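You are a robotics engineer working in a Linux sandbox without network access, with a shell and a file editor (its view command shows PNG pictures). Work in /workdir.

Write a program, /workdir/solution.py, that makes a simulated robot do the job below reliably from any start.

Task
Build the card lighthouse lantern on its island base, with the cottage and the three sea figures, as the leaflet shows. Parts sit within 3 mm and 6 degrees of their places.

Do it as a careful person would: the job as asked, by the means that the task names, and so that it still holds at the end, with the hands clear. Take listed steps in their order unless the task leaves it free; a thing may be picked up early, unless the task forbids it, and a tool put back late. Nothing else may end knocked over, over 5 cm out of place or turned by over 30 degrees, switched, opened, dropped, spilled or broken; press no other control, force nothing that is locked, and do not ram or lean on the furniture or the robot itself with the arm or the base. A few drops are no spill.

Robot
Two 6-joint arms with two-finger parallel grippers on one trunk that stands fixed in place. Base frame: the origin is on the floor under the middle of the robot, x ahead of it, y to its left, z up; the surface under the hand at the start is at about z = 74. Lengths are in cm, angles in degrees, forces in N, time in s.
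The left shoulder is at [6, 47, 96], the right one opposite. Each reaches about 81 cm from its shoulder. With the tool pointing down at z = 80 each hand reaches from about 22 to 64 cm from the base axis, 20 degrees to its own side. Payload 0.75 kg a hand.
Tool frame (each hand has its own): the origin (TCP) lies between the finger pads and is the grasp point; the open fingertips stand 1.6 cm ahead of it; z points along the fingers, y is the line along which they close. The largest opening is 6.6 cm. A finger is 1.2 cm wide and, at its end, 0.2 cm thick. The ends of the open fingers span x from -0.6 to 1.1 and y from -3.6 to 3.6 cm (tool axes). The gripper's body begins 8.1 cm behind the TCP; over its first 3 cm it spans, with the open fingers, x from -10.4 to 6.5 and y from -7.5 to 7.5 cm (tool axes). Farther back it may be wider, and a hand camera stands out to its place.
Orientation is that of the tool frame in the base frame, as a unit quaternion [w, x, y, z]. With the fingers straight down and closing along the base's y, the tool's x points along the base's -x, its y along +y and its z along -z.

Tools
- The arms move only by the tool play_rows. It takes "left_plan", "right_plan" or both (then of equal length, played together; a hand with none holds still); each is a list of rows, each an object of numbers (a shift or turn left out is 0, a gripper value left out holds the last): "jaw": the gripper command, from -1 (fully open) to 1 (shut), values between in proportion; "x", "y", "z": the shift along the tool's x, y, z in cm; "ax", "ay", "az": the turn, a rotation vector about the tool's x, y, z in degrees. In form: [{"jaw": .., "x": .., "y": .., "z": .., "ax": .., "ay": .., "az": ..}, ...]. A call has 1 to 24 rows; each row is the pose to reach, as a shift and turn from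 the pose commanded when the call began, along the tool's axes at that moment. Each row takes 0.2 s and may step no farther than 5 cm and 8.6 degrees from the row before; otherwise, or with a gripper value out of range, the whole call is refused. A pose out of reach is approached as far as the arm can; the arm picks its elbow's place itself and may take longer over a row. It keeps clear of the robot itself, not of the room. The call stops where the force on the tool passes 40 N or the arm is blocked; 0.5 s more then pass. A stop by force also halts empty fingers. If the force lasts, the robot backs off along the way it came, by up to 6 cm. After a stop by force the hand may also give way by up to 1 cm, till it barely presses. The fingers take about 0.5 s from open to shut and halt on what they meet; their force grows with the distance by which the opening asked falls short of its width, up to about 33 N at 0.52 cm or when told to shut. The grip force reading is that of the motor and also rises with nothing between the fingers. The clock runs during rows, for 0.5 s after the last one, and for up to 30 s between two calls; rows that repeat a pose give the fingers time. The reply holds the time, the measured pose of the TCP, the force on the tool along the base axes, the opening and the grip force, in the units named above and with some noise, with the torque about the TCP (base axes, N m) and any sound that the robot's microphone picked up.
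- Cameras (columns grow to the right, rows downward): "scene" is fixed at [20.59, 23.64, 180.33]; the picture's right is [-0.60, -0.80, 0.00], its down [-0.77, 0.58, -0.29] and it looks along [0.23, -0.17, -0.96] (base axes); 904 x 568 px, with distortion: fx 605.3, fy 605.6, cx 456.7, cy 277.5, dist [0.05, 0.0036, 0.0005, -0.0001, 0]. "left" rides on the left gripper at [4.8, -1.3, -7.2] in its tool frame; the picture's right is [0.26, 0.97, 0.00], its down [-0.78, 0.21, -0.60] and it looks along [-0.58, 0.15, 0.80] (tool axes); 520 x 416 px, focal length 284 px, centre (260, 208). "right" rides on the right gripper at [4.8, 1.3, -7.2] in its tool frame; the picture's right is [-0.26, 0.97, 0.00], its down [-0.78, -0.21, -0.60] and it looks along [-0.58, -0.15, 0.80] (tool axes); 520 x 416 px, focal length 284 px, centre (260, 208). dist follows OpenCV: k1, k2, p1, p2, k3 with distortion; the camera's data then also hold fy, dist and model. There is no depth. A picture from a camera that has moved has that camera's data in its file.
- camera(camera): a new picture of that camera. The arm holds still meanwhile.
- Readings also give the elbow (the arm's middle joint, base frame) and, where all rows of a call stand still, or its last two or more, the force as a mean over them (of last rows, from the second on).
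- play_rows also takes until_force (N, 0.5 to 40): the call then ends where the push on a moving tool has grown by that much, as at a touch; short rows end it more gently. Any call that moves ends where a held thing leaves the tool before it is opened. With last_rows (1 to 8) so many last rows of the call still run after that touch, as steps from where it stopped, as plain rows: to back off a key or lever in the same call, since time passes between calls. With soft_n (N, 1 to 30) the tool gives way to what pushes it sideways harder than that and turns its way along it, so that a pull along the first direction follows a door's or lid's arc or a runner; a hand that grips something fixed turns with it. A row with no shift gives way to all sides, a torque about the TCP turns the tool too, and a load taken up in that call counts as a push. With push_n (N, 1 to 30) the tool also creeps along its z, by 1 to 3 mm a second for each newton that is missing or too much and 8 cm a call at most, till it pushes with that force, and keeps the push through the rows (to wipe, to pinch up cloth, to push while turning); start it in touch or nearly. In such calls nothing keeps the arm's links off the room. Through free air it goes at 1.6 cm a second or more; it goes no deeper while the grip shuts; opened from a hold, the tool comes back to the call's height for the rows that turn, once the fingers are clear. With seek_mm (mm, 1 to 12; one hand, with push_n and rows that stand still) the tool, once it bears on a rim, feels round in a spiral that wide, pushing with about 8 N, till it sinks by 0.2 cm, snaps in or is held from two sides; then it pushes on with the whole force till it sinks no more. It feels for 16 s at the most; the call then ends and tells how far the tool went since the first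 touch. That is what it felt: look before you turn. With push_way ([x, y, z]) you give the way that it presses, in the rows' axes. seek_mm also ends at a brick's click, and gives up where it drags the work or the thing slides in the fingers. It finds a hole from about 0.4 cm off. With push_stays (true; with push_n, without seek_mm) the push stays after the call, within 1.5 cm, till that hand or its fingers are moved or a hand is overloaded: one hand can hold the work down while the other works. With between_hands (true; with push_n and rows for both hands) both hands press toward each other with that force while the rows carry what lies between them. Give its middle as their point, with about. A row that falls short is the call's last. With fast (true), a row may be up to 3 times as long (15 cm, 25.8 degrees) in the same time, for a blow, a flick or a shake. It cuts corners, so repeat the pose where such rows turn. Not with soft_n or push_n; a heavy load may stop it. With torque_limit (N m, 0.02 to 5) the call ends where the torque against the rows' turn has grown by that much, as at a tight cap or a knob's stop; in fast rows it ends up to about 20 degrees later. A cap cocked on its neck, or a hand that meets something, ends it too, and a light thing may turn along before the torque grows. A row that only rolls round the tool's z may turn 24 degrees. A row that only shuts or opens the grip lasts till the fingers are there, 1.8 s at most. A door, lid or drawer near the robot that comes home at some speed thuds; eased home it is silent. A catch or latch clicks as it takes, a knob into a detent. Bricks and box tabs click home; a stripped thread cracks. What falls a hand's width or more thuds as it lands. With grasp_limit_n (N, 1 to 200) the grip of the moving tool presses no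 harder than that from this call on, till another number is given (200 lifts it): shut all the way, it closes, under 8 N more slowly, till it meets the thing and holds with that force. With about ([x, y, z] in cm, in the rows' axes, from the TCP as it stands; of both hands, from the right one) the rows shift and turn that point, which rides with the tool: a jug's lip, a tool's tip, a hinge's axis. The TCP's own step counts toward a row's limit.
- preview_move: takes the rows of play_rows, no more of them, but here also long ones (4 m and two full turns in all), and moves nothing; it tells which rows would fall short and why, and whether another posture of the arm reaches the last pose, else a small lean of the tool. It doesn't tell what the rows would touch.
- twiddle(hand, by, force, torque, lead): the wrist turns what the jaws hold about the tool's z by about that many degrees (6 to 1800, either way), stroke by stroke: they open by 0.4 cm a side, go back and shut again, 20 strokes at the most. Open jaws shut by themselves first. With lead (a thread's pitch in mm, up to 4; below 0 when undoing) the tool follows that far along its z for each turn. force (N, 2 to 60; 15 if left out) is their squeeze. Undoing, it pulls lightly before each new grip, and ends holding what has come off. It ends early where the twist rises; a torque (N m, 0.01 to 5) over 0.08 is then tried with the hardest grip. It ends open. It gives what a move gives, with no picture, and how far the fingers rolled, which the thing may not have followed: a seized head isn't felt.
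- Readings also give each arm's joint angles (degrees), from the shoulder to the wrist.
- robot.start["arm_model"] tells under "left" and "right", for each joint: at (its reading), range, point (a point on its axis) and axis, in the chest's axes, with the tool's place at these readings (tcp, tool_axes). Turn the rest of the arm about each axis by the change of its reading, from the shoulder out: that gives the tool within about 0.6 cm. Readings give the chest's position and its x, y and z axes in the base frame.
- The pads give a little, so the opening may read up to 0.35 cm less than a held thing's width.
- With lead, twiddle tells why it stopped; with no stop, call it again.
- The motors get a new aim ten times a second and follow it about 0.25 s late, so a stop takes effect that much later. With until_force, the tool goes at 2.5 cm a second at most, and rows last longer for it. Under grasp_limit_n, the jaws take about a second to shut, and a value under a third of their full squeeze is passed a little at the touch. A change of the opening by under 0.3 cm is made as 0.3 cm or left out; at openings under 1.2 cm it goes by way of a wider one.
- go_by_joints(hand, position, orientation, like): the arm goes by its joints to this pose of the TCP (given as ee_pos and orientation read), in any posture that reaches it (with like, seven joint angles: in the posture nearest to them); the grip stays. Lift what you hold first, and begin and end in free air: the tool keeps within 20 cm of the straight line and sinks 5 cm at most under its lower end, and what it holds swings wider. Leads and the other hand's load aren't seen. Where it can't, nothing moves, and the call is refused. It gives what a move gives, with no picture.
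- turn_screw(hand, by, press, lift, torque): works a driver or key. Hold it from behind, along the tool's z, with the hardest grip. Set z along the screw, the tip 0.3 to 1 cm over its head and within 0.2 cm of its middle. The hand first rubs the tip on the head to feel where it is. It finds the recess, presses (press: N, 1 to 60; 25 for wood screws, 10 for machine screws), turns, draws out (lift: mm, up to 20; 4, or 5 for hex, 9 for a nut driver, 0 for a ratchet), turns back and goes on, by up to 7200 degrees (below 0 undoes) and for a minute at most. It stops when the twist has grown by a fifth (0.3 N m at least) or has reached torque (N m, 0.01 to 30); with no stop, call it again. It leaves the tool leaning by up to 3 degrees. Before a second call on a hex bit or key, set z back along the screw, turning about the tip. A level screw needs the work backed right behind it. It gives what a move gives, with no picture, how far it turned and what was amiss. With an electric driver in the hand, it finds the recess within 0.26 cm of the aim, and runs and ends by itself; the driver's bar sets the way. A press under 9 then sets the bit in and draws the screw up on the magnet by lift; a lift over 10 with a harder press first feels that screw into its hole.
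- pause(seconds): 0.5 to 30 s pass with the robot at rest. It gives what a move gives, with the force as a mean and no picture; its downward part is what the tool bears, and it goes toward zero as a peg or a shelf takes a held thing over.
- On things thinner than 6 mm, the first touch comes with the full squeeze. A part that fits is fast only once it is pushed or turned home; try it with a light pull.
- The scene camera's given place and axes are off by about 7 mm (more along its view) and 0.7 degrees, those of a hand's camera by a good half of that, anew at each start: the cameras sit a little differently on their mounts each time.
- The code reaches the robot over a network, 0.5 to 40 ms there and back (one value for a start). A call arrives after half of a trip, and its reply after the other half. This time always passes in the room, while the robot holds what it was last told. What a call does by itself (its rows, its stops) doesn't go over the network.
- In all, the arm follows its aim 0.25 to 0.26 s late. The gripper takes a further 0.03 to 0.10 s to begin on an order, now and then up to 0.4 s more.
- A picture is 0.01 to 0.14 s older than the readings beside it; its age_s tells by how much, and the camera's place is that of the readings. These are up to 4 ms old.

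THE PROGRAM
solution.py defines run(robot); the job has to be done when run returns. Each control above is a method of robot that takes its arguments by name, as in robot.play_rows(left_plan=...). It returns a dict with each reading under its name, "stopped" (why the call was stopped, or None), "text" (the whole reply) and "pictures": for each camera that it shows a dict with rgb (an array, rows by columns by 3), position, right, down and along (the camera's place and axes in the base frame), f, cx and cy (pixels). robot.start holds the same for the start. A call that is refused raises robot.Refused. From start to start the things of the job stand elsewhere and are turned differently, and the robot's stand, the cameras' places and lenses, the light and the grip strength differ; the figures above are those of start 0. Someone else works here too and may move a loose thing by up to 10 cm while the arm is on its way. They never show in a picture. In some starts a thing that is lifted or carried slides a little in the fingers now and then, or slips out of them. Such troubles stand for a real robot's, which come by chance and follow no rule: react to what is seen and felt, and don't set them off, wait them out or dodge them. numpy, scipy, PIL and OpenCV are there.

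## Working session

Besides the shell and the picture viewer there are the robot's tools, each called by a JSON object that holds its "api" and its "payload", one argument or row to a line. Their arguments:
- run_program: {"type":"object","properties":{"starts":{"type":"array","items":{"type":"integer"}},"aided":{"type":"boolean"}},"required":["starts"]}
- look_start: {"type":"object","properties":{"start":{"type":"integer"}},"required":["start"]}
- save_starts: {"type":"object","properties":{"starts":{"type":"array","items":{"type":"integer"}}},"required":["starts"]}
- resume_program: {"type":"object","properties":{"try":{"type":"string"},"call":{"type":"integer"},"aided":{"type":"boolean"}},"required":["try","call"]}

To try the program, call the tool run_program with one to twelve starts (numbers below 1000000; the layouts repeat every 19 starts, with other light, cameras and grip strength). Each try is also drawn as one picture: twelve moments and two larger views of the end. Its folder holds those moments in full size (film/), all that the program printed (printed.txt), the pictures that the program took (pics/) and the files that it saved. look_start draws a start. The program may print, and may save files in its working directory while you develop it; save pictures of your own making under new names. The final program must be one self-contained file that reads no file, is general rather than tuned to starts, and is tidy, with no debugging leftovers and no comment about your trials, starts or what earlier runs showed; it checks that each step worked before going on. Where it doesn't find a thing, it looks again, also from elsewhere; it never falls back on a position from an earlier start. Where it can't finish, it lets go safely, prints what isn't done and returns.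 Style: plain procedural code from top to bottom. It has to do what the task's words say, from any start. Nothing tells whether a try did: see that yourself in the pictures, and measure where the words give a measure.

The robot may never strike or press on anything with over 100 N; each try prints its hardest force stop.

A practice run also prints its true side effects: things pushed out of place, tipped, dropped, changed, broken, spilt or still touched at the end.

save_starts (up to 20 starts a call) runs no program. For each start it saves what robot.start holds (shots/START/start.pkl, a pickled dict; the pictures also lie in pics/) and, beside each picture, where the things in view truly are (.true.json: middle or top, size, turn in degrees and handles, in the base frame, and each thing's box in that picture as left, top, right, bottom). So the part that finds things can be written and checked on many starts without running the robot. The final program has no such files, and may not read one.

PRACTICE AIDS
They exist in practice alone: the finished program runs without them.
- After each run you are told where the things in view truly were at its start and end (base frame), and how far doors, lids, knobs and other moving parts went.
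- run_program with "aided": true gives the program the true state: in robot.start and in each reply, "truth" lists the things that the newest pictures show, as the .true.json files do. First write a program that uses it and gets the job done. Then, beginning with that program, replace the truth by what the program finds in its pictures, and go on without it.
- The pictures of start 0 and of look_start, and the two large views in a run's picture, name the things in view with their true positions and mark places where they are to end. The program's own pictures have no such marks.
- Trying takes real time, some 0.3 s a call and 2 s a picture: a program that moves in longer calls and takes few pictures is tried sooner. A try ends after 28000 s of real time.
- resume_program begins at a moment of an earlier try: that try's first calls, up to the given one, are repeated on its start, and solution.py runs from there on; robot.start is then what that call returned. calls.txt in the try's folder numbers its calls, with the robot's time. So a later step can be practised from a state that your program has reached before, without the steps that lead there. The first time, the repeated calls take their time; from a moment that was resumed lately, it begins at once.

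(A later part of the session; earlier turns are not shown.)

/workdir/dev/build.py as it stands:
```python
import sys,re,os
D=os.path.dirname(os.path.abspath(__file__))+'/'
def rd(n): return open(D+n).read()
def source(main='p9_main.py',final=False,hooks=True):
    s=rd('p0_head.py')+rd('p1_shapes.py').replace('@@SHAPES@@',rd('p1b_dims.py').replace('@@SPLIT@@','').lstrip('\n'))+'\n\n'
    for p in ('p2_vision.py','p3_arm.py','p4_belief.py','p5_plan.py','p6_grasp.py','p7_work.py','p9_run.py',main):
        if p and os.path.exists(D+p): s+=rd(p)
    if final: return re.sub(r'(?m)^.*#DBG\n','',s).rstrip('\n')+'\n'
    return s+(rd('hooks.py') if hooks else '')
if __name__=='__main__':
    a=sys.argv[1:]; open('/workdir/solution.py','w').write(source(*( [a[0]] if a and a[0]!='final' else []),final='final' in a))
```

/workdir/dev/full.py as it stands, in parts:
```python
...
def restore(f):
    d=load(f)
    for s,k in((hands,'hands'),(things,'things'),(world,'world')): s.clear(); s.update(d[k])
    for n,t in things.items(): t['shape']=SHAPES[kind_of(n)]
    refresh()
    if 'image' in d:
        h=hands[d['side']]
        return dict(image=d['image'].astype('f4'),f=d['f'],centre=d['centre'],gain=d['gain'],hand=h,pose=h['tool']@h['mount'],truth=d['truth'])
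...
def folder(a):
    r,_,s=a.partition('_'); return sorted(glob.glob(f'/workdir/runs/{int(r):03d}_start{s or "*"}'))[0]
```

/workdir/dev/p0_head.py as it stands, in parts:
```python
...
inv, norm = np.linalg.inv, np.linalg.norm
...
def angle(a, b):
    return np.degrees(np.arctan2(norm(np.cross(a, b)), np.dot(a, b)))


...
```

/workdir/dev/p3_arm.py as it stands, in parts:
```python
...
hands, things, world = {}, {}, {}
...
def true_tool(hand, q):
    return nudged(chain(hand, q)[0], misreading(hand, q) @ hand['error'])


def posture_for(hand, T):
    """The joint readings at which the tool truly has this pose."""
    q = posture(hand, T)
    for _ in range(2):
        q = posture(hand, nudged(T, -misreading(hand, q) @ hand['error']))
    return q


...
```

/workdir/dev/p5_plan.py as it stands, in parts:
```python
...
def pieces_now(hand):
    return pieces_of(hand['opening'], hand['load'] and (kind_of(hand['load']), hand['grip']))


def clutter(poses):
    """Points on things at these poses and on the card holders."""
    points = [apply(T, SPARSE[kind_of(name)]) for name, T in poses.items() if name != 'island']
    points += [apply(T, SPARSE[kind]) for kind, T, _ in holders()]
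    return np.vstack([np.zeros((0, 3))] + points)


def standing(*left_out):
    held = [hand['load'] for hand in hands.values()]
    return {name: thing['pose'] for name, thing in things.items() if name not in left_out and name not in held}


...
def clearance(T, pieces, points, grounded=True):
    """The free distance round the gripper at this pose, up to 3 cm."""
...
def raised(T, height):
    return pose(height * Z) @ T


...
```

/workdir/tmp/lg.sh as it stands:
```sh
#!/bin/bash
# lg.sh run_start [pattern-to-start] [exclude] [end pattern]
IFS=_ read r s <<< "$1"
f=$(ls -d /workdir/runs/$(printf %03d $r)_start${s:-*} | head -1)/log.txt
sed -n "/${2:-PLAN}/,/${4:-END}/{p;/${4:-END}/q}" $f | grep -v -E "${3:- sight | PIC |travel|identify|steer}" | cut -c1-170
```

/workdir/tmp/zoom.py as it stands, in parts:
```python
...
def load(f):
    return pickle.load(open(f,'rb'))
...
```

```bash
cd /workdir; cat > tmp/st1.py <<'EOF'
import re,glob,sys,numpy as np
np.set_printoptions(precision=2,suppress=True,linewidth=170)
for f in sorted(glob.glob(f'runs/{int(sys.argv[1]):03d}_*/log.txt')):
    L=open(f).read().split('\n'); E=[]; G=[]
    for a,b in zip(L,L[1:]):
        if ' ease ' in a and 'descent' in b:
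            v=[np.array(x.split(),float) for x in re.findall(r'\[([^\]]*)\]',a)]; E.append(np.r_[v[0],v[1]])
        if 'grasp miss' in a: G.append(np.array(re.findall(r'\[([^\]]*)\]',a)[0].split(),float))
    E=np.array(E); G=np.array(G); out=[]
    for j in (0,1,4):
        for s in (-1,1):
            m=E[:,j]*s>.08
            out.append(f'j{j}{"+" if s>0 else "-"} n{m.sum():3d} {np.mean(E[m,6+j]*s):5.2f}±{np.std(E[m,6+j]):.2f}' if m.any() else '-')
    print(f[5:16],' | '.join(out),'grasp rms',np.sqrt((G[:,:3]**2).mean(0)),'max',abs(G[:,:3]).max(0))
EOF
python tmp/st1.py 23; bash tmp/lg.sh 23_32 "PLAN drum1" " sight | PIC |travel|identify|steer|ease|descent|vanished" "PLAN drum3" | head -90
```

```text
023_start21 j0- n  8  0.00±0.05 | j0+ n 35 -0.08±0.05 | j1- n  3 -0.07±0.08 | j1+ n 61  0.00±0.12 | j4- n 52  0.05±0.22 | j4+ n 10 -0.20±0.15 grasp rms [0.06 0.07 0.06] max [0.11 0.17 0.12]
023_start23 j0- n 10 -0.05±0.06 | j0+ n 19 -0.11±0.07 | j1- n  6 -0.07±0.20 | j1+ n 63 -0.01±0.13 | j4- n 56  0.07±0.21 | j4+ n  4 -0.36±0.11 grasp rms [0.05 0.08 0.09] max [0.15 0.18 0.22]
023_start24 j0- n  9 -0.06±0.04 | j0+ n 30 -0.06±0.07 | j1- n  3 -0.08±0.04 | j1+ n 54  0.02±0.13 | j4- n 53 -0.01±0.23 | j4+ n  5 -0.39±0.07 grasp rms [0.05 0.07 0.05] max [0.13 0.12 0.12]
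023_start25 j0- n  4 -0.05±0.05 | - | j1- n  2 -0.01±0.07 | j1+ n 19  0.02±0.11 | j4- n 20  0.01±0.29 | - grasp rms [0.03 0.06 0.05] max [0.08 0.1  0.09]
023_start28 j0- n  6 -0.10±0.11 | j0+ n 36 -0.09±0.09 | j1- n  9 -0.11±0.14 | j1+ n 63  0.02±0.12 | j4- n 59  0.07±0.21 | j4+ n  7 -0.31±0.18 grasp rms [0.08 0.06 0.07] max [0.19 0.15 0.15]
023_start29 j0- n  4 -0.10±0.06 | j0+ n 36 -0.04±0.06 | j1- n  3  0.19±0.24 | j1+ n 55  0.00±0.11 | j4- n 54  0.07±0.26 | j4+ n  4 -0.32±0.05 grasp rms [0.08 0.06 0.04] max [0.18 0.11 0.08]
023_start30 j0- n 12 -0.02±0.10 | j0+ n 25 -0.10±0.08 | j1- n  3  0.07±0.16 | j1+ n 58  0.03±0.11 | j4- n 55 -0.01±0.21 | j4+ n  4 -0.29±0.13 grasp rms [0.08 0.05 0.07] max [0.19 0.16 0.16]
023_start31 j0- n  6  0.01±0.07 | j0+ n 36 -0.08±0.07 | j1- n 13 -0.18±0.08 | j1+ n 53  0.01±0.12 | j4- n 55  0.07±0.22 | j4+ n  3 -0.15±0.11 grasp rms [0.13 0.05 0.1 ] max [0.28 0.18 0.21]
023_start32 j0- n  4  0.06±0.09 | j0+ n 21 -0.04±0.06 | j1- n 10 -0.24±0.07 | j1+ n 51  0.02±0.14 | j4- n 48  0.02±0.20 | j4+ n  5 -0.34±0.22 grasp rms [0.09 0.09 0.12] max [0.18 0.21 0.22]
023_start37 j0- n  7  0.02±0.09 | j0+ n 29 -0.11±0.08 | j1- n  5 -0.10±0.13 | j1+ n 60 -0.01±0.12 | j4- n 51  0.09±0.22 | j4+ n  9 -0.34±0.04 grasp rms [0.09 0.06 0.05] max [0.14 0.11 0.09]
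226|322|611 PLAN drum1 0.24 left 30.00 True [54.83 4.44 76.47]
238|333|619   grasp miss [-0.04 0.02 -0.09 -0.13 -0.08 -0.03] ([59.8, 18.0, 76.5], -90.0, 0)
239|336|622   gripped drum1 5.56
243|344|630   watch 1.74 [-6.45 -14.07 9.34] 1
248|348|638   seen drum1 [0.37 -0.36 -1.43] [-0.54 -0.08 -2.43] ([54.7, 4.2, 80.5], -75.0, 0)
254|352|644   seen drum1 [0.01 0.03 -0.03] [0.08 -0.18 -0.69] ([54.7, 4.1, 79.1], -78.0, 0)
255|354|645   dipped drum1 [0.01 0.03 -0.23]
256|355|648     stir 0 [-0.02 -0.02 -0.22]
257|355|650   lowered drum1 [0.01 -0.02 -0.01]
259|355|652   in drum1 [0.02 -0.02 -0.03] [-40.10 53.40 60.50 -5.49 38.09 12.50] ([54.7, 4.2, 78.1], -78.0, 1)
264|362|662   left drum1 True [-0.00 0.03 0.02] [-0.35 -0.37 0.97] ([54.7, 4.2, 78.1], -78.0, 0)
264|362|662 PLAN drum2 0.25 left 30.00 True [54.81 4.46 79.06]
275|377|673   grasp miss [-0.11 -0.19 0.09 0.20 -0.43 -0.47] ([47.5, 36.4, 75.6], 60.0, 0)
276|379|675   gripped drum2 5.17
279|387|682   watch 1.72 [-6.45 -14.07 9.34] 1
284|390|688   seen drum2 [0.32 -0.34 -1.58] [0.13 -0.86 0.54] ([54.7, 4.3, 83.2], 155.0, 1)
288|392|693   seen drum2 [-0.00 0.02 0.01] [0.24 -0.13 0.25] ([54.7, 4.1, 81.6], 155.0, 1)
289|394|695   dipped drum2 [0.07 0.05 -0.25]
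290|394|697     stir 0 [0.03 -0.06 -0.05]
292|394|700   in drum2 [0.05 -0.04 -0.05] [-41.19 50.08 61.70 0.33 39.60 3.51] ([54.6, 4.3, 80.7], 155.0, 1)
297|401|711   left drum2 True [0.03 0.04 0.03] [0.47 -0.29 -1.11] ([54.6, 4.3, 80.7], 155.0, 0)
297|401|712 PLAN drum3 0.29 left 30.00 True [54.77 4.52 81.65]
```

```bash
cd /workdir; bash tmp/lg.sh 23_32 "PLAN drum3" " sight | PIC |travel|identify|steer|ease|vanished" "END" | head -90
```

```text
297|401|712 PLAN drum3 0.29 left 30.00 True [54.77 4.52 81.65]
304|410|720    descent [0.00 0.08 -0.14]
305|411|721    descent [-0.10 0.14 -0.14]
306|412|721    descent [0.04 0.06 -0.07]
306|412|721   grasp miss [0.04 0.06 -0.07 -0.08 -0.23 0.22] ([51.2, 15.9, 76.5], 19.0, 0)
307|414|728   gripped drum3 4.81
310|420|739   watch 1.75 [-6.45 -14.07 9.34] 1
315|423|743   seen drum3 [0.34 -0.27 -1.49] [-0.87 -0.86 -2.06] ([54.6, 4.3, 85.8], 81.0, 0)
321|427|751   seen drum3 [-0.02 -0.03 -0.06] [0.13 0.12 -0.40] ([54.7, 4.2, 84.4], 78.0, 2)
322|428|756   dipped drum3 [-0.10 0.11 -0.81]
323|429|759     stir 0 [-0.15 0.22 -1.05]
324|430|762     stir 1 [-0.15 0.18 -1.02]
325|430|765     stir 2 [0.10 -0.14 -0.82]
326|431|768     stir 3 [0.15 -0.16 -0.76]
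327|432|772     stir 4 [0.44 0.12 -0.74]
328|432|775     stir 5 [0.19 0.37 -0.84]
329|433|778     stir 6 [-0.25 0.27 -0.94]
330|434|781     stir 7 [-0.31 0.05 -0.77]
331|435|784     stir 8 [-0.03 -0.39 -0.48]
332|435|788     stir 9 [0.13 -0.47 -0.36]
333|436|791   lowered drum3 [0.14 -0.21 -0.12]
335|436|794   SURPRISE drum3 14.35
335|436|794   in drum3 [0.18 -0.22 -0.09] [-40.19 48.37 59.70 -4.10 44.01 10.20] ([54.5, 4.4, 83.4], 69.0, 41)
340|443|808   left drum3 False [0.00 -0.00 0.00] [0.00 0.00 0.00] ([50.7, 17.4, 76.5], 24.0, 0)
343|447|812   left drum3 False [0.00 -0.00 -0.00] [0.00 0.00 0.00] ([50.7, 17.4, 76.5], 24.0, 0)
347|453|817   left drum3 False [0.00 -0.00 -0.00] [0.00 0.00 0.00] ([50.7, 17.4, 76.5], 24.0, 0)
347|453|817 FORGET drum3 [54.77 4.53 83.25] ([50.7, 17.4, 76.5], 24.0, 0)
347|453|817 TROUBLE the drum3 is not where it was put
349|456|827 PLAN drum3 0.28 left 30.00 True [54.77 4.52 81.65]
356|470|837    descent [0.04 -0.10 0.11]
357|471|837    descent [0.05 -0.00 0.04]
358|471|838    descent [-0.05 0.07 -0.07]
358|471|838   grasp miss [-0.05 0.07 -0.07 -0.16 0.04 -0.02] ([50.7, 17.4, 76.5], 24.0, 0)
359|474|843   gripped drum3 4.81
363|484|856   watch 1.75 [-6.45 -14.07 9.34] 1
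368|488|863   seen drum3 [0.31 -0.31 -1.46] [-0.33 -0.69 0.07] ([54.6, 4.3, 85.7], 100.0, 1)
374|493|873   seen drum3 [0.03 0.01 0.04] [1.20 0.98 0.12] ([54.7, 4.2, 84.3], 100.0, 5)
375|495|880   dipped drum3 [0.01 0.10 -0.49]
376|495|883     stir 0 [0.13 0.03 -0.22]
377|496|886   lowered drum3 [0.04 0.11 -0.05]
379|496|889   in drum3 [-0.54 0.75 -0.22] [-40.79 47.96 61.09 -2.11 41.70 6.49] ([54.5, 4.3, 83.3], 93.0, 40)
384|502|906   left drum3 False [0.00 0.00 -0.00] [-0.00 -0.00 0.00] ([53.0, 11.8, 77.4], -13.0, 94)
387|506|910   left drum3 False [0.00 0.00 -0.00] [-0.00 0.00 -0.00] ([53.0, 11.8, 77.4], -13.0, 94)
391|513|915   left drum3 False [0.00 0.00 -0.00] [-0.00 0.00 -0.00] ([53.0, 11.8, 77.4], -13.0, 94)
391|513|915 FORGET drum3 [54.77 4.53 83.25] ([53.0, 11.8, 77.4], -13.0, 94)
391|513|915 TROUBLE the drum3 is not where it was put
395|520|956 PLAN drum3 3.78 left 115.00 False [45.80 19.39 77.49]
404|556|977    descent [-0.14 0.15 0.10]
405|556|977    descent [0.02 -0.08 -0.07]
406|557|978    descent [0.14 -0.17 -0.22]
407|558|978    descent [0.09 -0.19 -0.27]
408|559|979    descent [0.08 -0.21 -0.22]
408|559|979   grasp miss [0.08 -0.21 -0.22 0.36 0.35 0.22] ([53.0, 11.8, 77.4], -13.0, 94)
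409|562|982   gripped drum3 4.78
412|567|988   watch 4.23 [-9.88 -11.92 9.34] 1
417|570|993   seen drum3 [0.69 -0.33 -2.51] [-0.10 0.29 -0.07] ([44.7, 17.9, 80.5], -45.0, 90)
423|574|998   seen drum3 [-0.00 0.05 -0.11] [-0.42 0.24 0.01] ([44.7, 17.8, 78.1], -45.0, 90)
424|575|999   dipped drum3 [-0.16 0.18 -0.10]
426|575|1001   in drum3 [-0.13 0.16 -0.11] [-27.43 45.57 76.90 -23.79 69.21 -59.90] ([44.7, 17.8, 77.6], -45.0, 90)
431|581|1009   left drum3 True [-0.04 0.15 0.24] [0.36 5.55 -0.45] ([44.5, 17.7, 77.4], -46.0, 95)
431|581|1010 PLAN drum3 0.76 left 40.00 True [54.77 4.52 81.65]
441|597|1021    descent [-0.02 0.02 0.08]
442|598|1022    descent [-0.01 -0.04 0.03]
443|598|1022    descent [-0.02 0.00 0.08]
443|598|1022   grasp miss [-0.02 0.00 0.08 -0.08 -0.07 -0.25] ([44.5, 17.7, 77.4], -46.0, 95)
444|601|1030   gripped drum3 4.76
447|610|1042   watch 1.27 [-3.25 -6.64 5.40] 1
452|615|1051   seen drum3 [0.33 -0.34 -1.34] [0.01 -0.16 -0.31] ([54.6, 4.4, 85.6], 23.0, 1)
458|619|1062   seen drum3 [0.02 -0.03 0.01] [0.49 0.33 0.03] ([54.7, 4.2, 84.3], 23.0, 4)
459|621|1070   dipped drum3 [-0.09 -0.07 -0.43]
460|622|1073     stir 0 [-0.18 -0.08 -0.57]
461|622|1076     stir 1 [-0.23 -0.13 -0.48]
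462|623|1079     stir 2 [0.01 -0.23 -0.38]
463|624|1082     stir 3 [0.18 -0.14 -0.36]
464|625|1086   lowered drum3 [-0.00 -0.16 0.06]
466|625|1092   in drum3 [-0.27 0.64 -0.11] [-33.22 49.19 62.91 -36.71 44.91 -114.82] ([54.7, 4.3, 83.2], 23.0, 37)
471|632|1109   left drum3 False [-0.00 -0.00 -0.00] [0.00 -0.00 0.00] ([51.6, 12.0, 77.4], 2.0, 95)
475|642|1116   SURPRISE drum3 18.44
475|642|1117   left drum3 False [-0.00 0.00 -0.00] [-0.00 -0.00 -0.00] ([51.6, 12.0, 77.4], 2.0, 95)
479|650|1125   left drum3 False [-0.00 0.00 -0.00] [-0.00 -0.00 -0.00] ([51.6, 12.0, 77.4], 2.0, 95)
479|650|1125 FORGET drum3 [54.77 4.53 83.25] ([51.6, 12.0, 77.4], 2.0, 95)
479|650|1125 TROUBLE the drum3 is not where it was put
483|658|1164 PLAN drum3 3.75 left 115.00 False [45.80 19.39 77.49]
491|696|1183    descent [0.02 -0.09 -0.04]
492|696|1183    descent [0.05 -0.08 -0.12]
493|697|1183    descent [-0.09 0.14 0.09]
494|698|1184    descent [0.10 -0.03 -0.15]
495|699|1184    descent [0.08 0.02 -0.18]
495|699|1184   grasp miss [0.08 0.02 -0.18 0.21 0.37 0.21] ([51.6, 12.0, 77.4], 2.0, 95)
496|701|1187   gripped drum3 4.81
```

View /workdir/runs/023_start32/film.png

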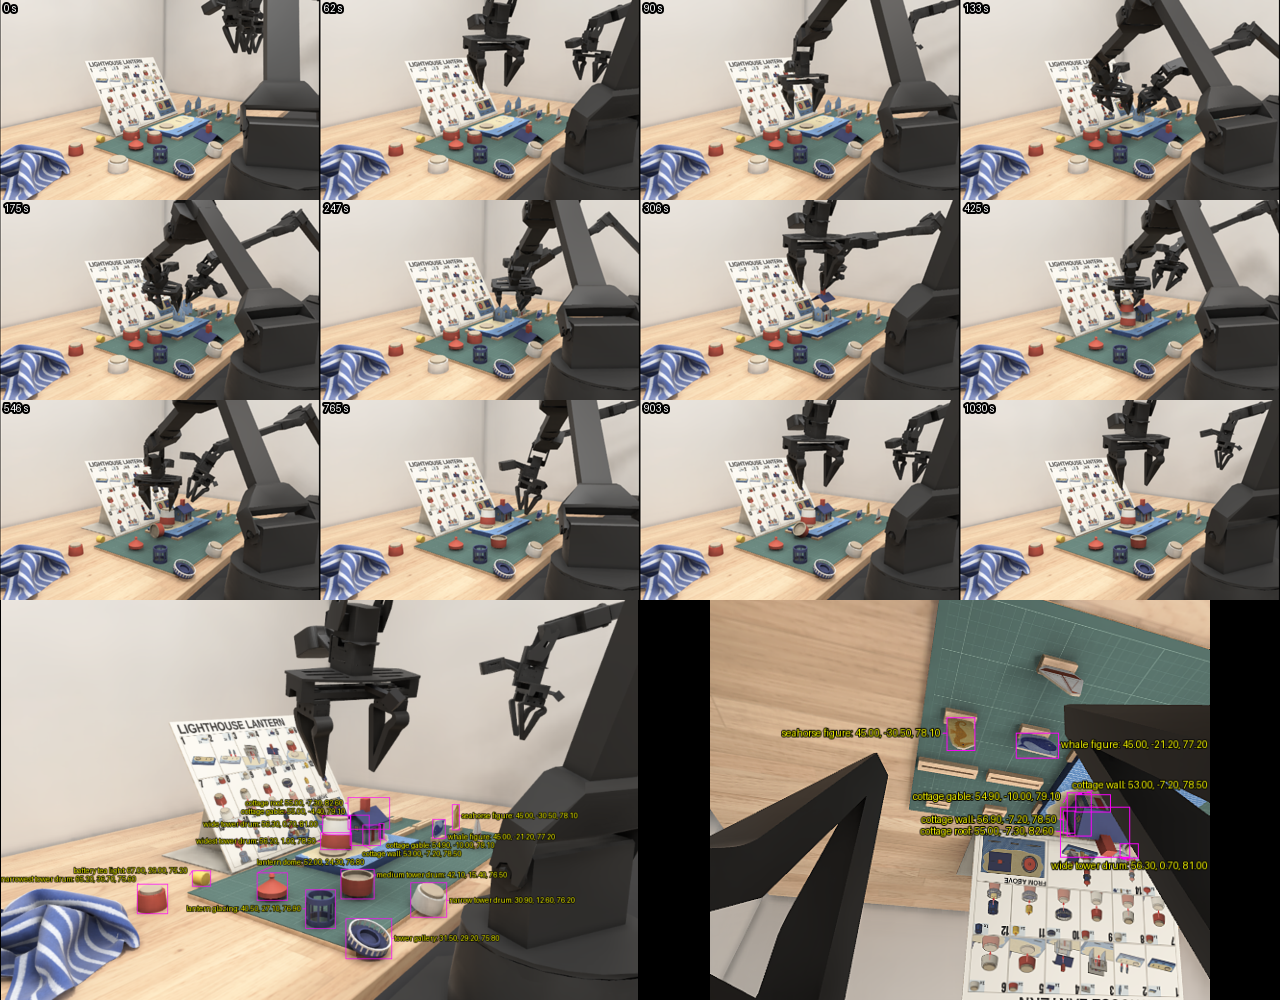

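```bash
cd /workdir; bash tmp/lg.sh 23_32 "PLAN drum3" "identify|vanished" "left drum3" | tail -62 | cut -c1-150; cat tmp/sheet.py tmp/crop.py
```

```text
297|401|712 PLAN drum3 0.29 left 30.00 True [54.77 4.52 81.65]
298|403|713 travel left [-22.42 44.62 67.30 -30.79 70.54 98.97] 3
300|407|715 PIC 84 left [1.23 1.23 1.25]
300|407|716   sight left island 0.94 368 [0.13 -0.05 0.02 0.06 -0.37 0.11] sd [0.13 0.09 0.12 0.26 0.26 0.27]
300|407|716   sight left drum3 0.99 184 [0.01 0.03 0.02 -0.07 0.49 2.64] sd [0.49 0.49 0.43 8.49 8.49 8.57]
import sys; sys.path.insert(0,'/workdir/dev')
from full import *
# sheet.py run scale n1 n2 ... (a-b ranges)
d=folder(sys.argv[1]); ns=[]
for a in sys.argv[3:]:
    ns+=list(range(int(a.split('-')[0]),int(a.split('-')[-1])+1))
cv2.imwrite('/workdir/tmp/a.png',pack([raw(f'{d}/s{n:03d}.pk',float(sys.argv[2])) for n in ns if os.path.exists(f'{d}/s{n:03d}.pk')],1600))
import sys; sys.path.insert(0,'/workdir/dev')
from full import *
# crop.py run name half scale ns... : crops around a thing; scale<0 -> with overlay
d=folder(sys.argv[1]); ns=[]; name=sys.argv[2]; half=float(sys.argv[3]); W=int(sys.argv[4]); QUIET[0]=True
for a in sys.argv[5:]: ns+=list(range(int(a.split('-')[0]),int(a.split('-')[-1])+1))
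ims=[]
for n in ns:
    v=restore(f'{d}/s{n:03d}.pk')
    P=middle(name) if name in things else apply(things['island']['pose'],eval(name))
    c,z=project(v,P); r=half*v['f']/z; s=abs(W)/2/r
    im=v['image'][:,:,::-1].astype('u1')
    M=np.array([[s,0,abs(W)/2-s*c[0]],[0,s,abs(W)/2-s*c[1]]]); out=cv2.warpAffine(im,M,(abs(W),abs(W)),flags=cv2.INTER_CUBIC)
    if W<0:
        sight(v,'island'); B=scenery(v['hand']); mv=[b for b in B if b['name'] and b['name']!='island']
        for b in mv:
            if norm(middle(b['name'])-P)<half*2:
                for p in outline(v,[b],[o for o in B if o is not b],2,np.array([-.3,.3]))[1]: cv2.circle(out,tuple(int(x) for x in M@[*p,1]),1,(0,255,0) if b['name']==name else (0,0,255),-1)
    ims.append(label(out[::-1,::-1],f"{n} {v['hand']['side'][0]}"))
cv2.imwrite('/workdir/tmp/a.png',pack(ims,1600))
```

```bash
cd /workdir; export OMP_NUM_THREADS=1; awk -F'|' '$1>=297 && $1<=336' runs/023_start32/log.txt | grep -E "PIC|drum3|drum2|steer|ease" | cut -c1-150 | tail -48;  python tmp/crop.py 23_32 drum3 5.5 390 86-93
```

```text
297|401|710 PIC 83 right [1.11 1.10 1.15]
297|401|711   sight left drum2 0.83 148 [-0.04 0.04 0.07 0.39 0.45 -1.17] sd [0.17 0.17 0.15 3.00 3.00 3.00]
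297|401|711   sight right drum2 0.90 149 [-0.01 -0.04 -0.02 -0.23 0.08 -0.10] sd [0.04 0.04 0.05 0.42 0.42 1.45]
297|401|711   left drum2 True [0.03 0.04 0.03] [0.47 -0.29 -1.11] ([54.6, 4.3, 80.7], 155.0, 0)
297|401|712 PLAN drum3 0.29 left 30.00 True [54.77 4.52 81.65]
300|407|715 PIC 84 left [1.23 1.23 1.25]
300|407|716   sight left drum3 0.99 184 [0.01 0.03 0.02 -0.07 0.49 2.64] sd [0.49 0.49 0.43 8.49 8.49 8.57]
300|407|716   sight left drum3 0.99 183 [-0.00 -0.00 -0.00 -0.00 0.01 -0.10] sd [0.01 0.05 0.06 0.47 0.40 1.65]
302|409|718    steer [-0.04 -0.02 0.05] [-0.14 0.09 0.12 0.04 -0.08 -0.30]
303|409|718 PIC 85 left [1.05 1.05 1.08]
303|409|719   sight left drum3 0.92 165 [-0.01 0.04 0.01 -0.01 -0.06 -0.23] sd [0.03 0.04 0.05 0.34 0.30 1.19]
303|409|719   sight left drum3 0.90 161 [0.00 0.02 0.01 -0.01 -0.04 -0.13] sd [0.01 0.03 0.03 0.25 0.23 0.95]
304|410|720     ease [-0.09 0.95 0.00 0.00 -0.82 0.00] [-0.18 0.09 -0.03 0.29 -0.02 -0.48]
305|411|721     ease [0.00 0.80 0.00 0.00 -0.88 0.00] [0.01 0.16 0.05 0.01 0.15 0.01]
306|412|721     ease [-0.10 0.63 0.00 0.00 -1.02 0.00] [-0.08 0.07 -0.03 -0.01 0.08 0.07]
307|414|728   gripped drum3 4.81
314|423|742 PIC 86 left [0.98 0.96 0.95]
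315|423|742 PIC 87 right [1.11 1.10 1.17]
315|423|743   sight left drum2 0.01 1 [-0.01 -0.01 0.00 0.02 -0.01 0.00] sd [0.03 0.03 0.04 0.22 0.23 1.38]
315|423|743   sight right drum2 0.05 8 [-0.00 -0.00 -0.00 -0.00 0.00 -0.03] sd [0.02 0.04 0.03 0.19 0.19 1.37]
315|423|743   sight left drum3 0.82 149 [0.02 0.01 0.02 0.58 0.47 2.38] sd [0.13 0.13 0.17 2.93 2.94 2.14]
315|423|743   sight right drum3 0.94 108 [-0.07 0.07 -0.07 -0.13 -0.21 0.12] sd [0.05 0.05 0.05 0.42 0.41 1.38]
315|423|743   seen drum3 [0.34 -0.27 -1.49] [-0.87 -0.86 -2.06] ([54.6, 4.3, 85.8], 81.0, 0)
317|425|745    steer [0.08 0.08 -0.03] [-0.00 0.19 -0.04 -0.22 0.10 0.13]
319|427|749    steer [0.00 0.00 -0.03] [-0.02 0.16 0.06 -0.12 -0.03 -0.11]
320|427|749 PIC 88 left [0.92 0.90 0.91]
321|427|750 PIC 89 right [1.18 1.18 1.25]
321|427|751   sight left drum2 0.00 0 [0.00 -0.00 0.00 0.00 0.00 -0.01] sd [0.03 0.03 0.03 0.21 0.22 1.38]
321|427|751   sight right drum2 0.06 10 [0.01 0.01 0.01 -0.02 0.02 -0.01] sd [0.02 0.03 0.03 0.19 0.19 1.37]
321|427|751   sight left drum3 0.89 169 [0.02 -0.01 -0.01 -0.42 -0.20 1.17] sd [0.02 0.02 0.02 0.34 0.33 1.35]
321|427|751   sight right drum3 0.91 104 [-0.02 0.04 -0.00 -0.08 -0.08 -0.06] sd [0.03 0.04 0.04 0.29 0.29 1.08]
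321|427|751   seen drum3 [-0.02 -0.03 -0.06] [0.13 0.12 -0.40] ([54.7, 4.2, 84.4], 78.0, 2)
322|428|756     ease [-0.00 0.76 0.00 0.00 0.00 0.00] [-0.03 -0.73 0.10 -0.08 -0.31 -0.09]
322|428|756   dipped drum3 [-0.10 0.11 -0.81]
333|436|791     ease [-0.27 0.54 0.00 0.00 -1.48 0.00] [0.04 -0.22 0.01 0.10 0.79 0.11]
333|436|791   lowered drum3 [0.14 -0.21 -0.12]
334|436|791 PIC 90 left [0.96 0.95 0.96]
335|436|793 PIC 91 right [1.16 1.17 1.23]
335|436|793   sight left drum2 0.00 0 [-0.00 -0.00 0.00 -0.00 0.00 -0.00] sd [0.03 0.03 0.03 0.20 0.21 1.38]
335|436|793   sight right drum2 0.04 4 [0.00 0.00 0.00 -0.00 0.00 -0.01] sd [0.02 0.03 0.03 0.19 0.19 1.37]
335|436|794   sight left drum3 0.11 20 [0.03 0.03 0.01 0.00 0.01 0.07] sd [0.02 0.01 0.02 0.24 0.24 1.06]
335|436|794   sight right drum3 0.10 14 [-0.01 0.00 -0.01 -0.02 0.00 0.00] sd [0.03 0.04 0.03 0.27 0.27 1.06]
335|436|794   sight left drum3 0.86 177 [-0.05 0.10 0.07 -31.11 -26.83 -3.25] sd [0.34 0.34 0.30 6.00 6.00 6.09]
335|436|794   SURPRISE drum3 14.35
335|436|794   sight right drum3 0.24 22 [0.02 -0.61 -0.01 14.70 -3.10 -0.21] sd [0.34 0.35 0.30 6.01 6.01 6.09]
335|436|794   in drum3 [0.18 -0.22 -0.09] [-40.19 48.37 59.70 -4.10 44.01 10.20] ([54.5, 4.4, 83.4], 69.0, 41)
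```

View /workdir/tmp/a.png

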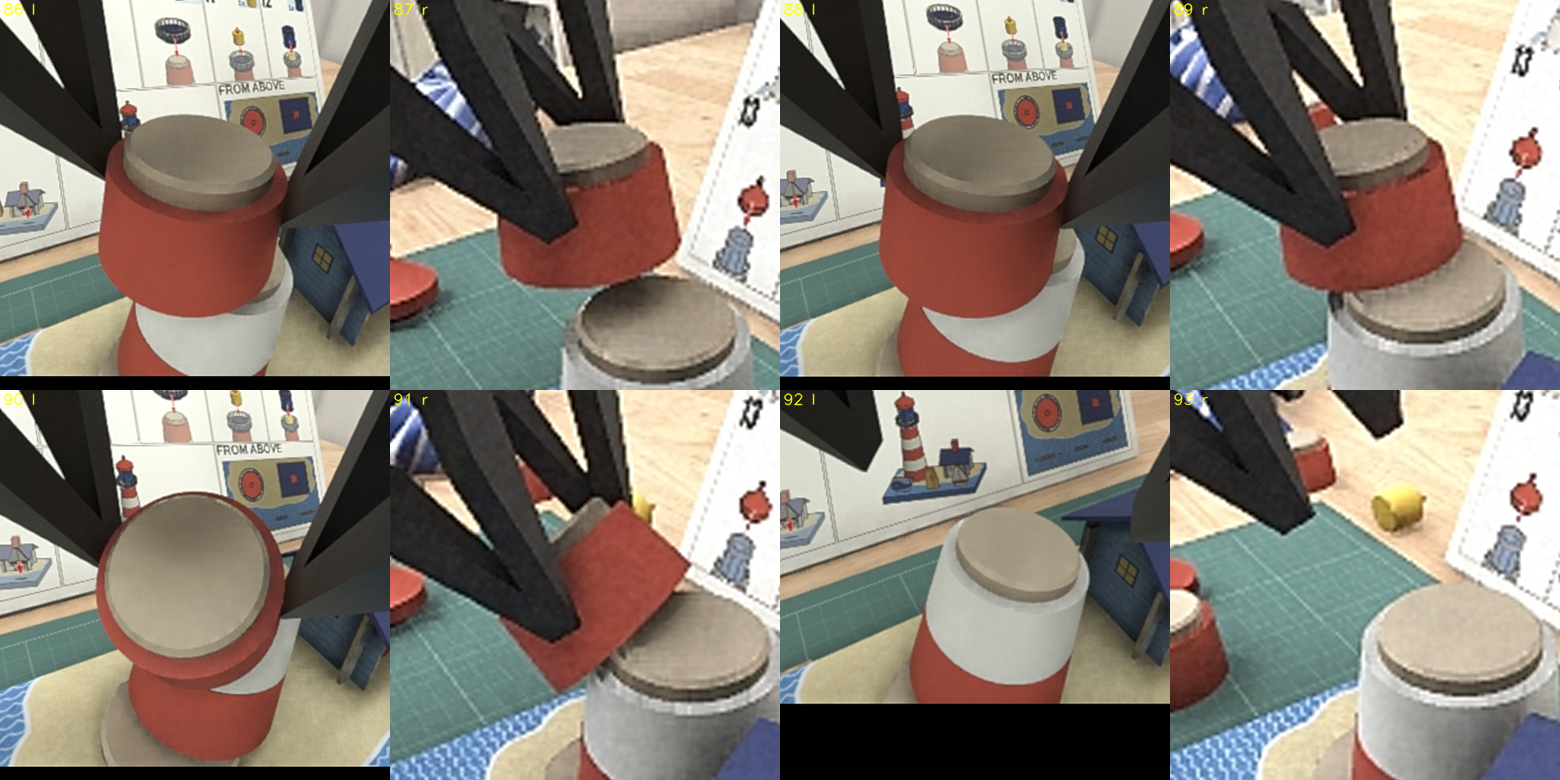

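```bash
cd /workdir; export OMP_NUM_THREADS=1; python - <<'EOF'
import sys; sys.path.insert(0,'/workdir/dev')
from full import *
d=folder('23_32')
for n in range(81,88):
    s=load(f'{d}/s{n:03d}.pk')
    print(n,s['side'],[(t['name'][:8],t['centre'],t['tilt']) for t in s['truth'] if t['name'] in('widest tower drum','wide tower drum')], [ (h['q'].round(1),h['tool'][:3,3].round(1)) for h in s['hands'].values()])
EOF
awk -F'|' '$1>=296 && $1<=315' runs/023_start32/log.txt | grep -E "travel|TEXT|watch" ; sed -n 293,316p runs/023_start32/calls.txt | cut -c1-200; python tmp/sheet.py 23_32 .75 82-87
```

```text
81 right [('widest t', [54.7, 4.2, 78.1], 0), ('wide tow', [54.6, 4.3, 80.7], 1)] [(array([-41.2,  50.1,  61.7,   0.3,  39.6,   3.5]), array([54.5,  4.8, 82.3])), (array([ 33. ,  30.2,  87.7,  37.5,  39.1, -63.2]), array([48.5, -9.7, 88.5]))]
82 left [('widest t', [54.7, 4.2, 78.1], 0), ('wide tow', [54.6, 4.3, 80.7], 0)] [(array([-41.3,  47.2,  59.9,   0.5,  44.8,   3.4]), array([54.3,  4.8, 85.9])), (array([ 33.1,  30. ,  87.5,  37.5,  39.1, -63.2]), array([48.6, -9.6, 88.8]))]
83 right [('widest t', [54.7, 4.2, 78.1], 0), ('wide tow', [54.6, 4.3, 80.7], 0)] [(array([-41.3,  47.2,  59.9,   0.5,  44.8,   3.4]), array([54.3,  4.8, 85.9])), (array([ 33.1,  30. ,  87.5,  37.5,  39.1, -63.2]), array([48.6, -9.6, 88.8]))]
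84 left [('widest t', [54.7, 4.2, 78.1], 0), ('wide tow', [54.6, 4.3, 80.7], 0)] [(array([-22.6,  43.8,  68.4, -30.8,  70. ,  99.2]), array([51.6, 17.8, 84.9])), (array([ 33.1,  29.9,  87.4,  37.4,  39.1, -63.2]), array([48.6, -9.6, 88.9]))]
85 left [('widest t', [54.7, 4.2, 78.1], 0), ('wide tow', [54.6, 4.3, 80.7], 0)] [(array([-23.6,  47.9,  69.5, -33.5,  64.4, 100.8]), array([51.4, 16.5, 80.7])), (array([ 33.1,  29.8,  87.4,  37.4,  39.1, -63.2]), array([48.6, -9.6, 89. ]))]
86 left [('widest t', [55.1, 2.7, 78.5], 8), ('wide tow', [55.2, 2.2, 81.1], 8)] [(array([-40.8,  46.8,  57.8,  -1.4,  47. ,   6.1]), array([54.6,  4.6, 87.3])), (array([ 33.1,  28.1,  86.2,  34.7,  42.1, -59.6]), array([48.4, -9.7, 90.8]))]
87 right [('widest t', [55.1, 2.7, 78.5], 8), ('wide tow', [55.2, 2.2, 81.1], 8)] [(array([-40.8,  46.8,  57.8,  -1.4,  47. ,   6.1]), array([54.6,  4.6, 87.3])), (array([ 33.1,  28.1,  86.2,  34.7,  42.1, -59.6]), array([48.4, -9.7, 90.8]))]
298|403|713 travel left [-22.42 44.62 67.30 -30.79 70.54 98.97] 3
308|417|732 travel left [-40.72 46.34 57.73 -1.55 47.26 6.49] 1
310|420|739   watch 1.75 [-6.45 -14.07 9.34] 1
293 397.2 s play_rows
294 399.7 s play_rows
295 400.8 s play_rows
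296 400.8 s camera
297 401.0 s camera
298 403.3 s play_rows
299 406.7 s play_rows
300 406.7 s camera
301 408.2 s go_by_joints
302 408.9 s go_by_joints
303 409.0 s camera
304 410.2 s go_by_joints
305 410.9 s go_by_joints
306 411.6 s go_by_joints
307 414.3 s play_rows
308 416.6 s play_rows
309 419.0 s play_rows
310 420.1 s play_rows
311 421.1 s play_rows
312 421.8 s go_by_joints
313 422.6 s go_by_joints
314 422.6 s camera
315 422.7 s camera
316 424.3 s go_by_joints
```

View /workdir/tmp/a.png

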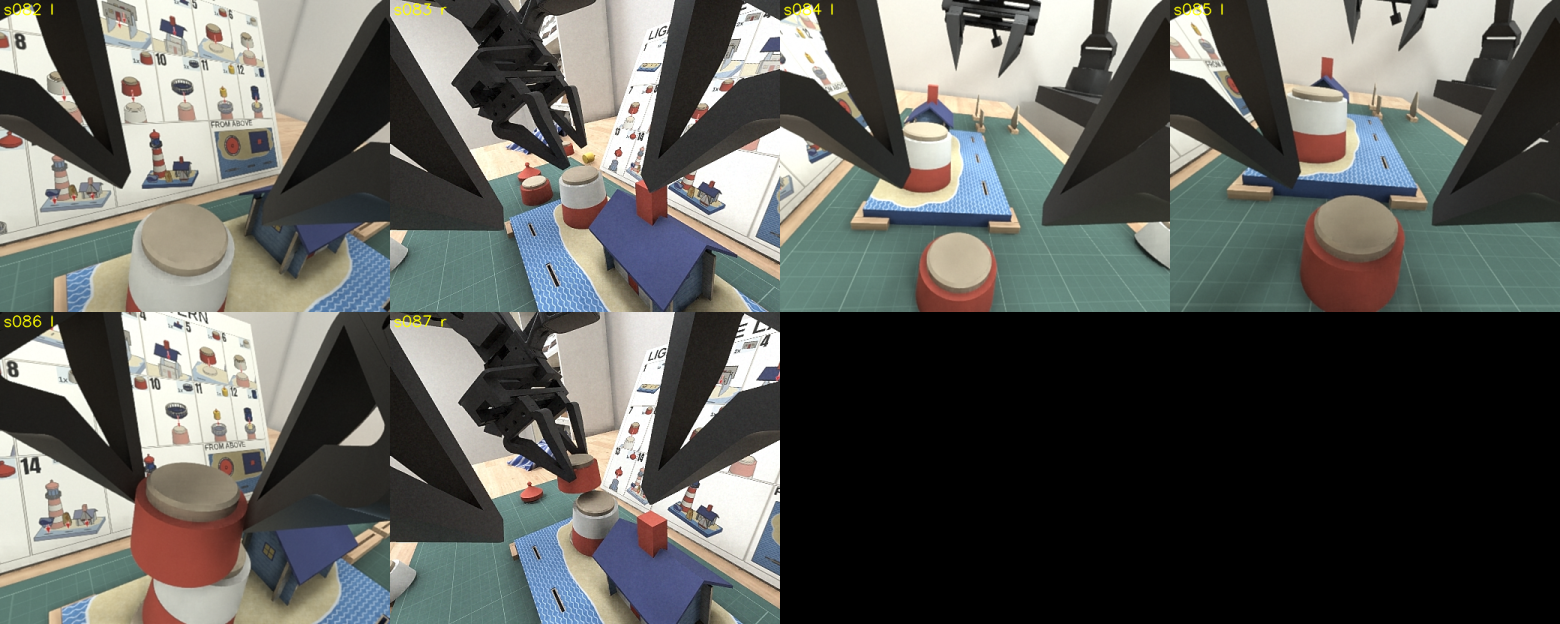

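```bash
cd /workdir; export OMP_NUM_THREADS=1; python - <<'EOF'
import sys; sys.path.insert(0,'/workdir/dev')
from full import *
d=folder('23_32')
restore(f'{d}/s086.pk'); g=hands['left']['grip'].copy()
restore(f'{d}/s085.pk'); h=hands['left']
T=things['drum3']['pose']@inv(g)
h['load']='drum3'; h['grip']=g; h['opening']=4.81
a=posture_for(h,raised(T,3.5)); b=np.array([-40.72,46.34,57.73,-1.55,47.26,6.49])
P=clutter(standing()); pc=pieces_now(h); print(a)
for q in np.linspace(a,b,21):
    T=true_tool(h,q); print((T@g)[:3,3], round(clearance(T,pc,P),2), angle((T@g)[:3,2],Z).round(1))
print(things['drum2']['pose'][:3,3])
EOF
```

```text
[-24.11  47.04  69.12 -32.09  65.    97.87]
[51.35 16.16 78.42] 3 0.4
[51.54 15.8  78.49] 3 1.2
[51.74 15.42 78.58] 3 2.6
[51.94 15.02 78.7 ] 3 3.8
[52.14 14.6  78.85] 3 4.8
[52.35 14.15 79.02] 3 5.7
[52.56 13.68 79.22] 3 6.4
[52.77 13.19 79.45] 3 7.0
[52.98 12.67 79.7 ] 2.94 7.4
[53.18 12.12 79.97] 2.45 7.6
[53.38 11.55 80.28] 1.88 7.7
[53.57 10.96 80.61] 1.26 7.6
[53.75 10.34 80.96] 0.67 7.3
[53.93  9.7  81.34] 0.04 6.9
[54.09  9.03 81.74] -0.23 6.3
[54.24  8.34 82.17] -0.25 5.6
[54.38  7.62 82.63] 0.26 4.7
[54.51  6.89 83.11] 0.73 3.7
[54.61  6.13 83.62] 1.3 2.5
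[54.7   5.35 84.15] 1.84 1.1
[54.77  4.54 84.71] 2.47 0.3
[54.78  4.51 79.06]
```

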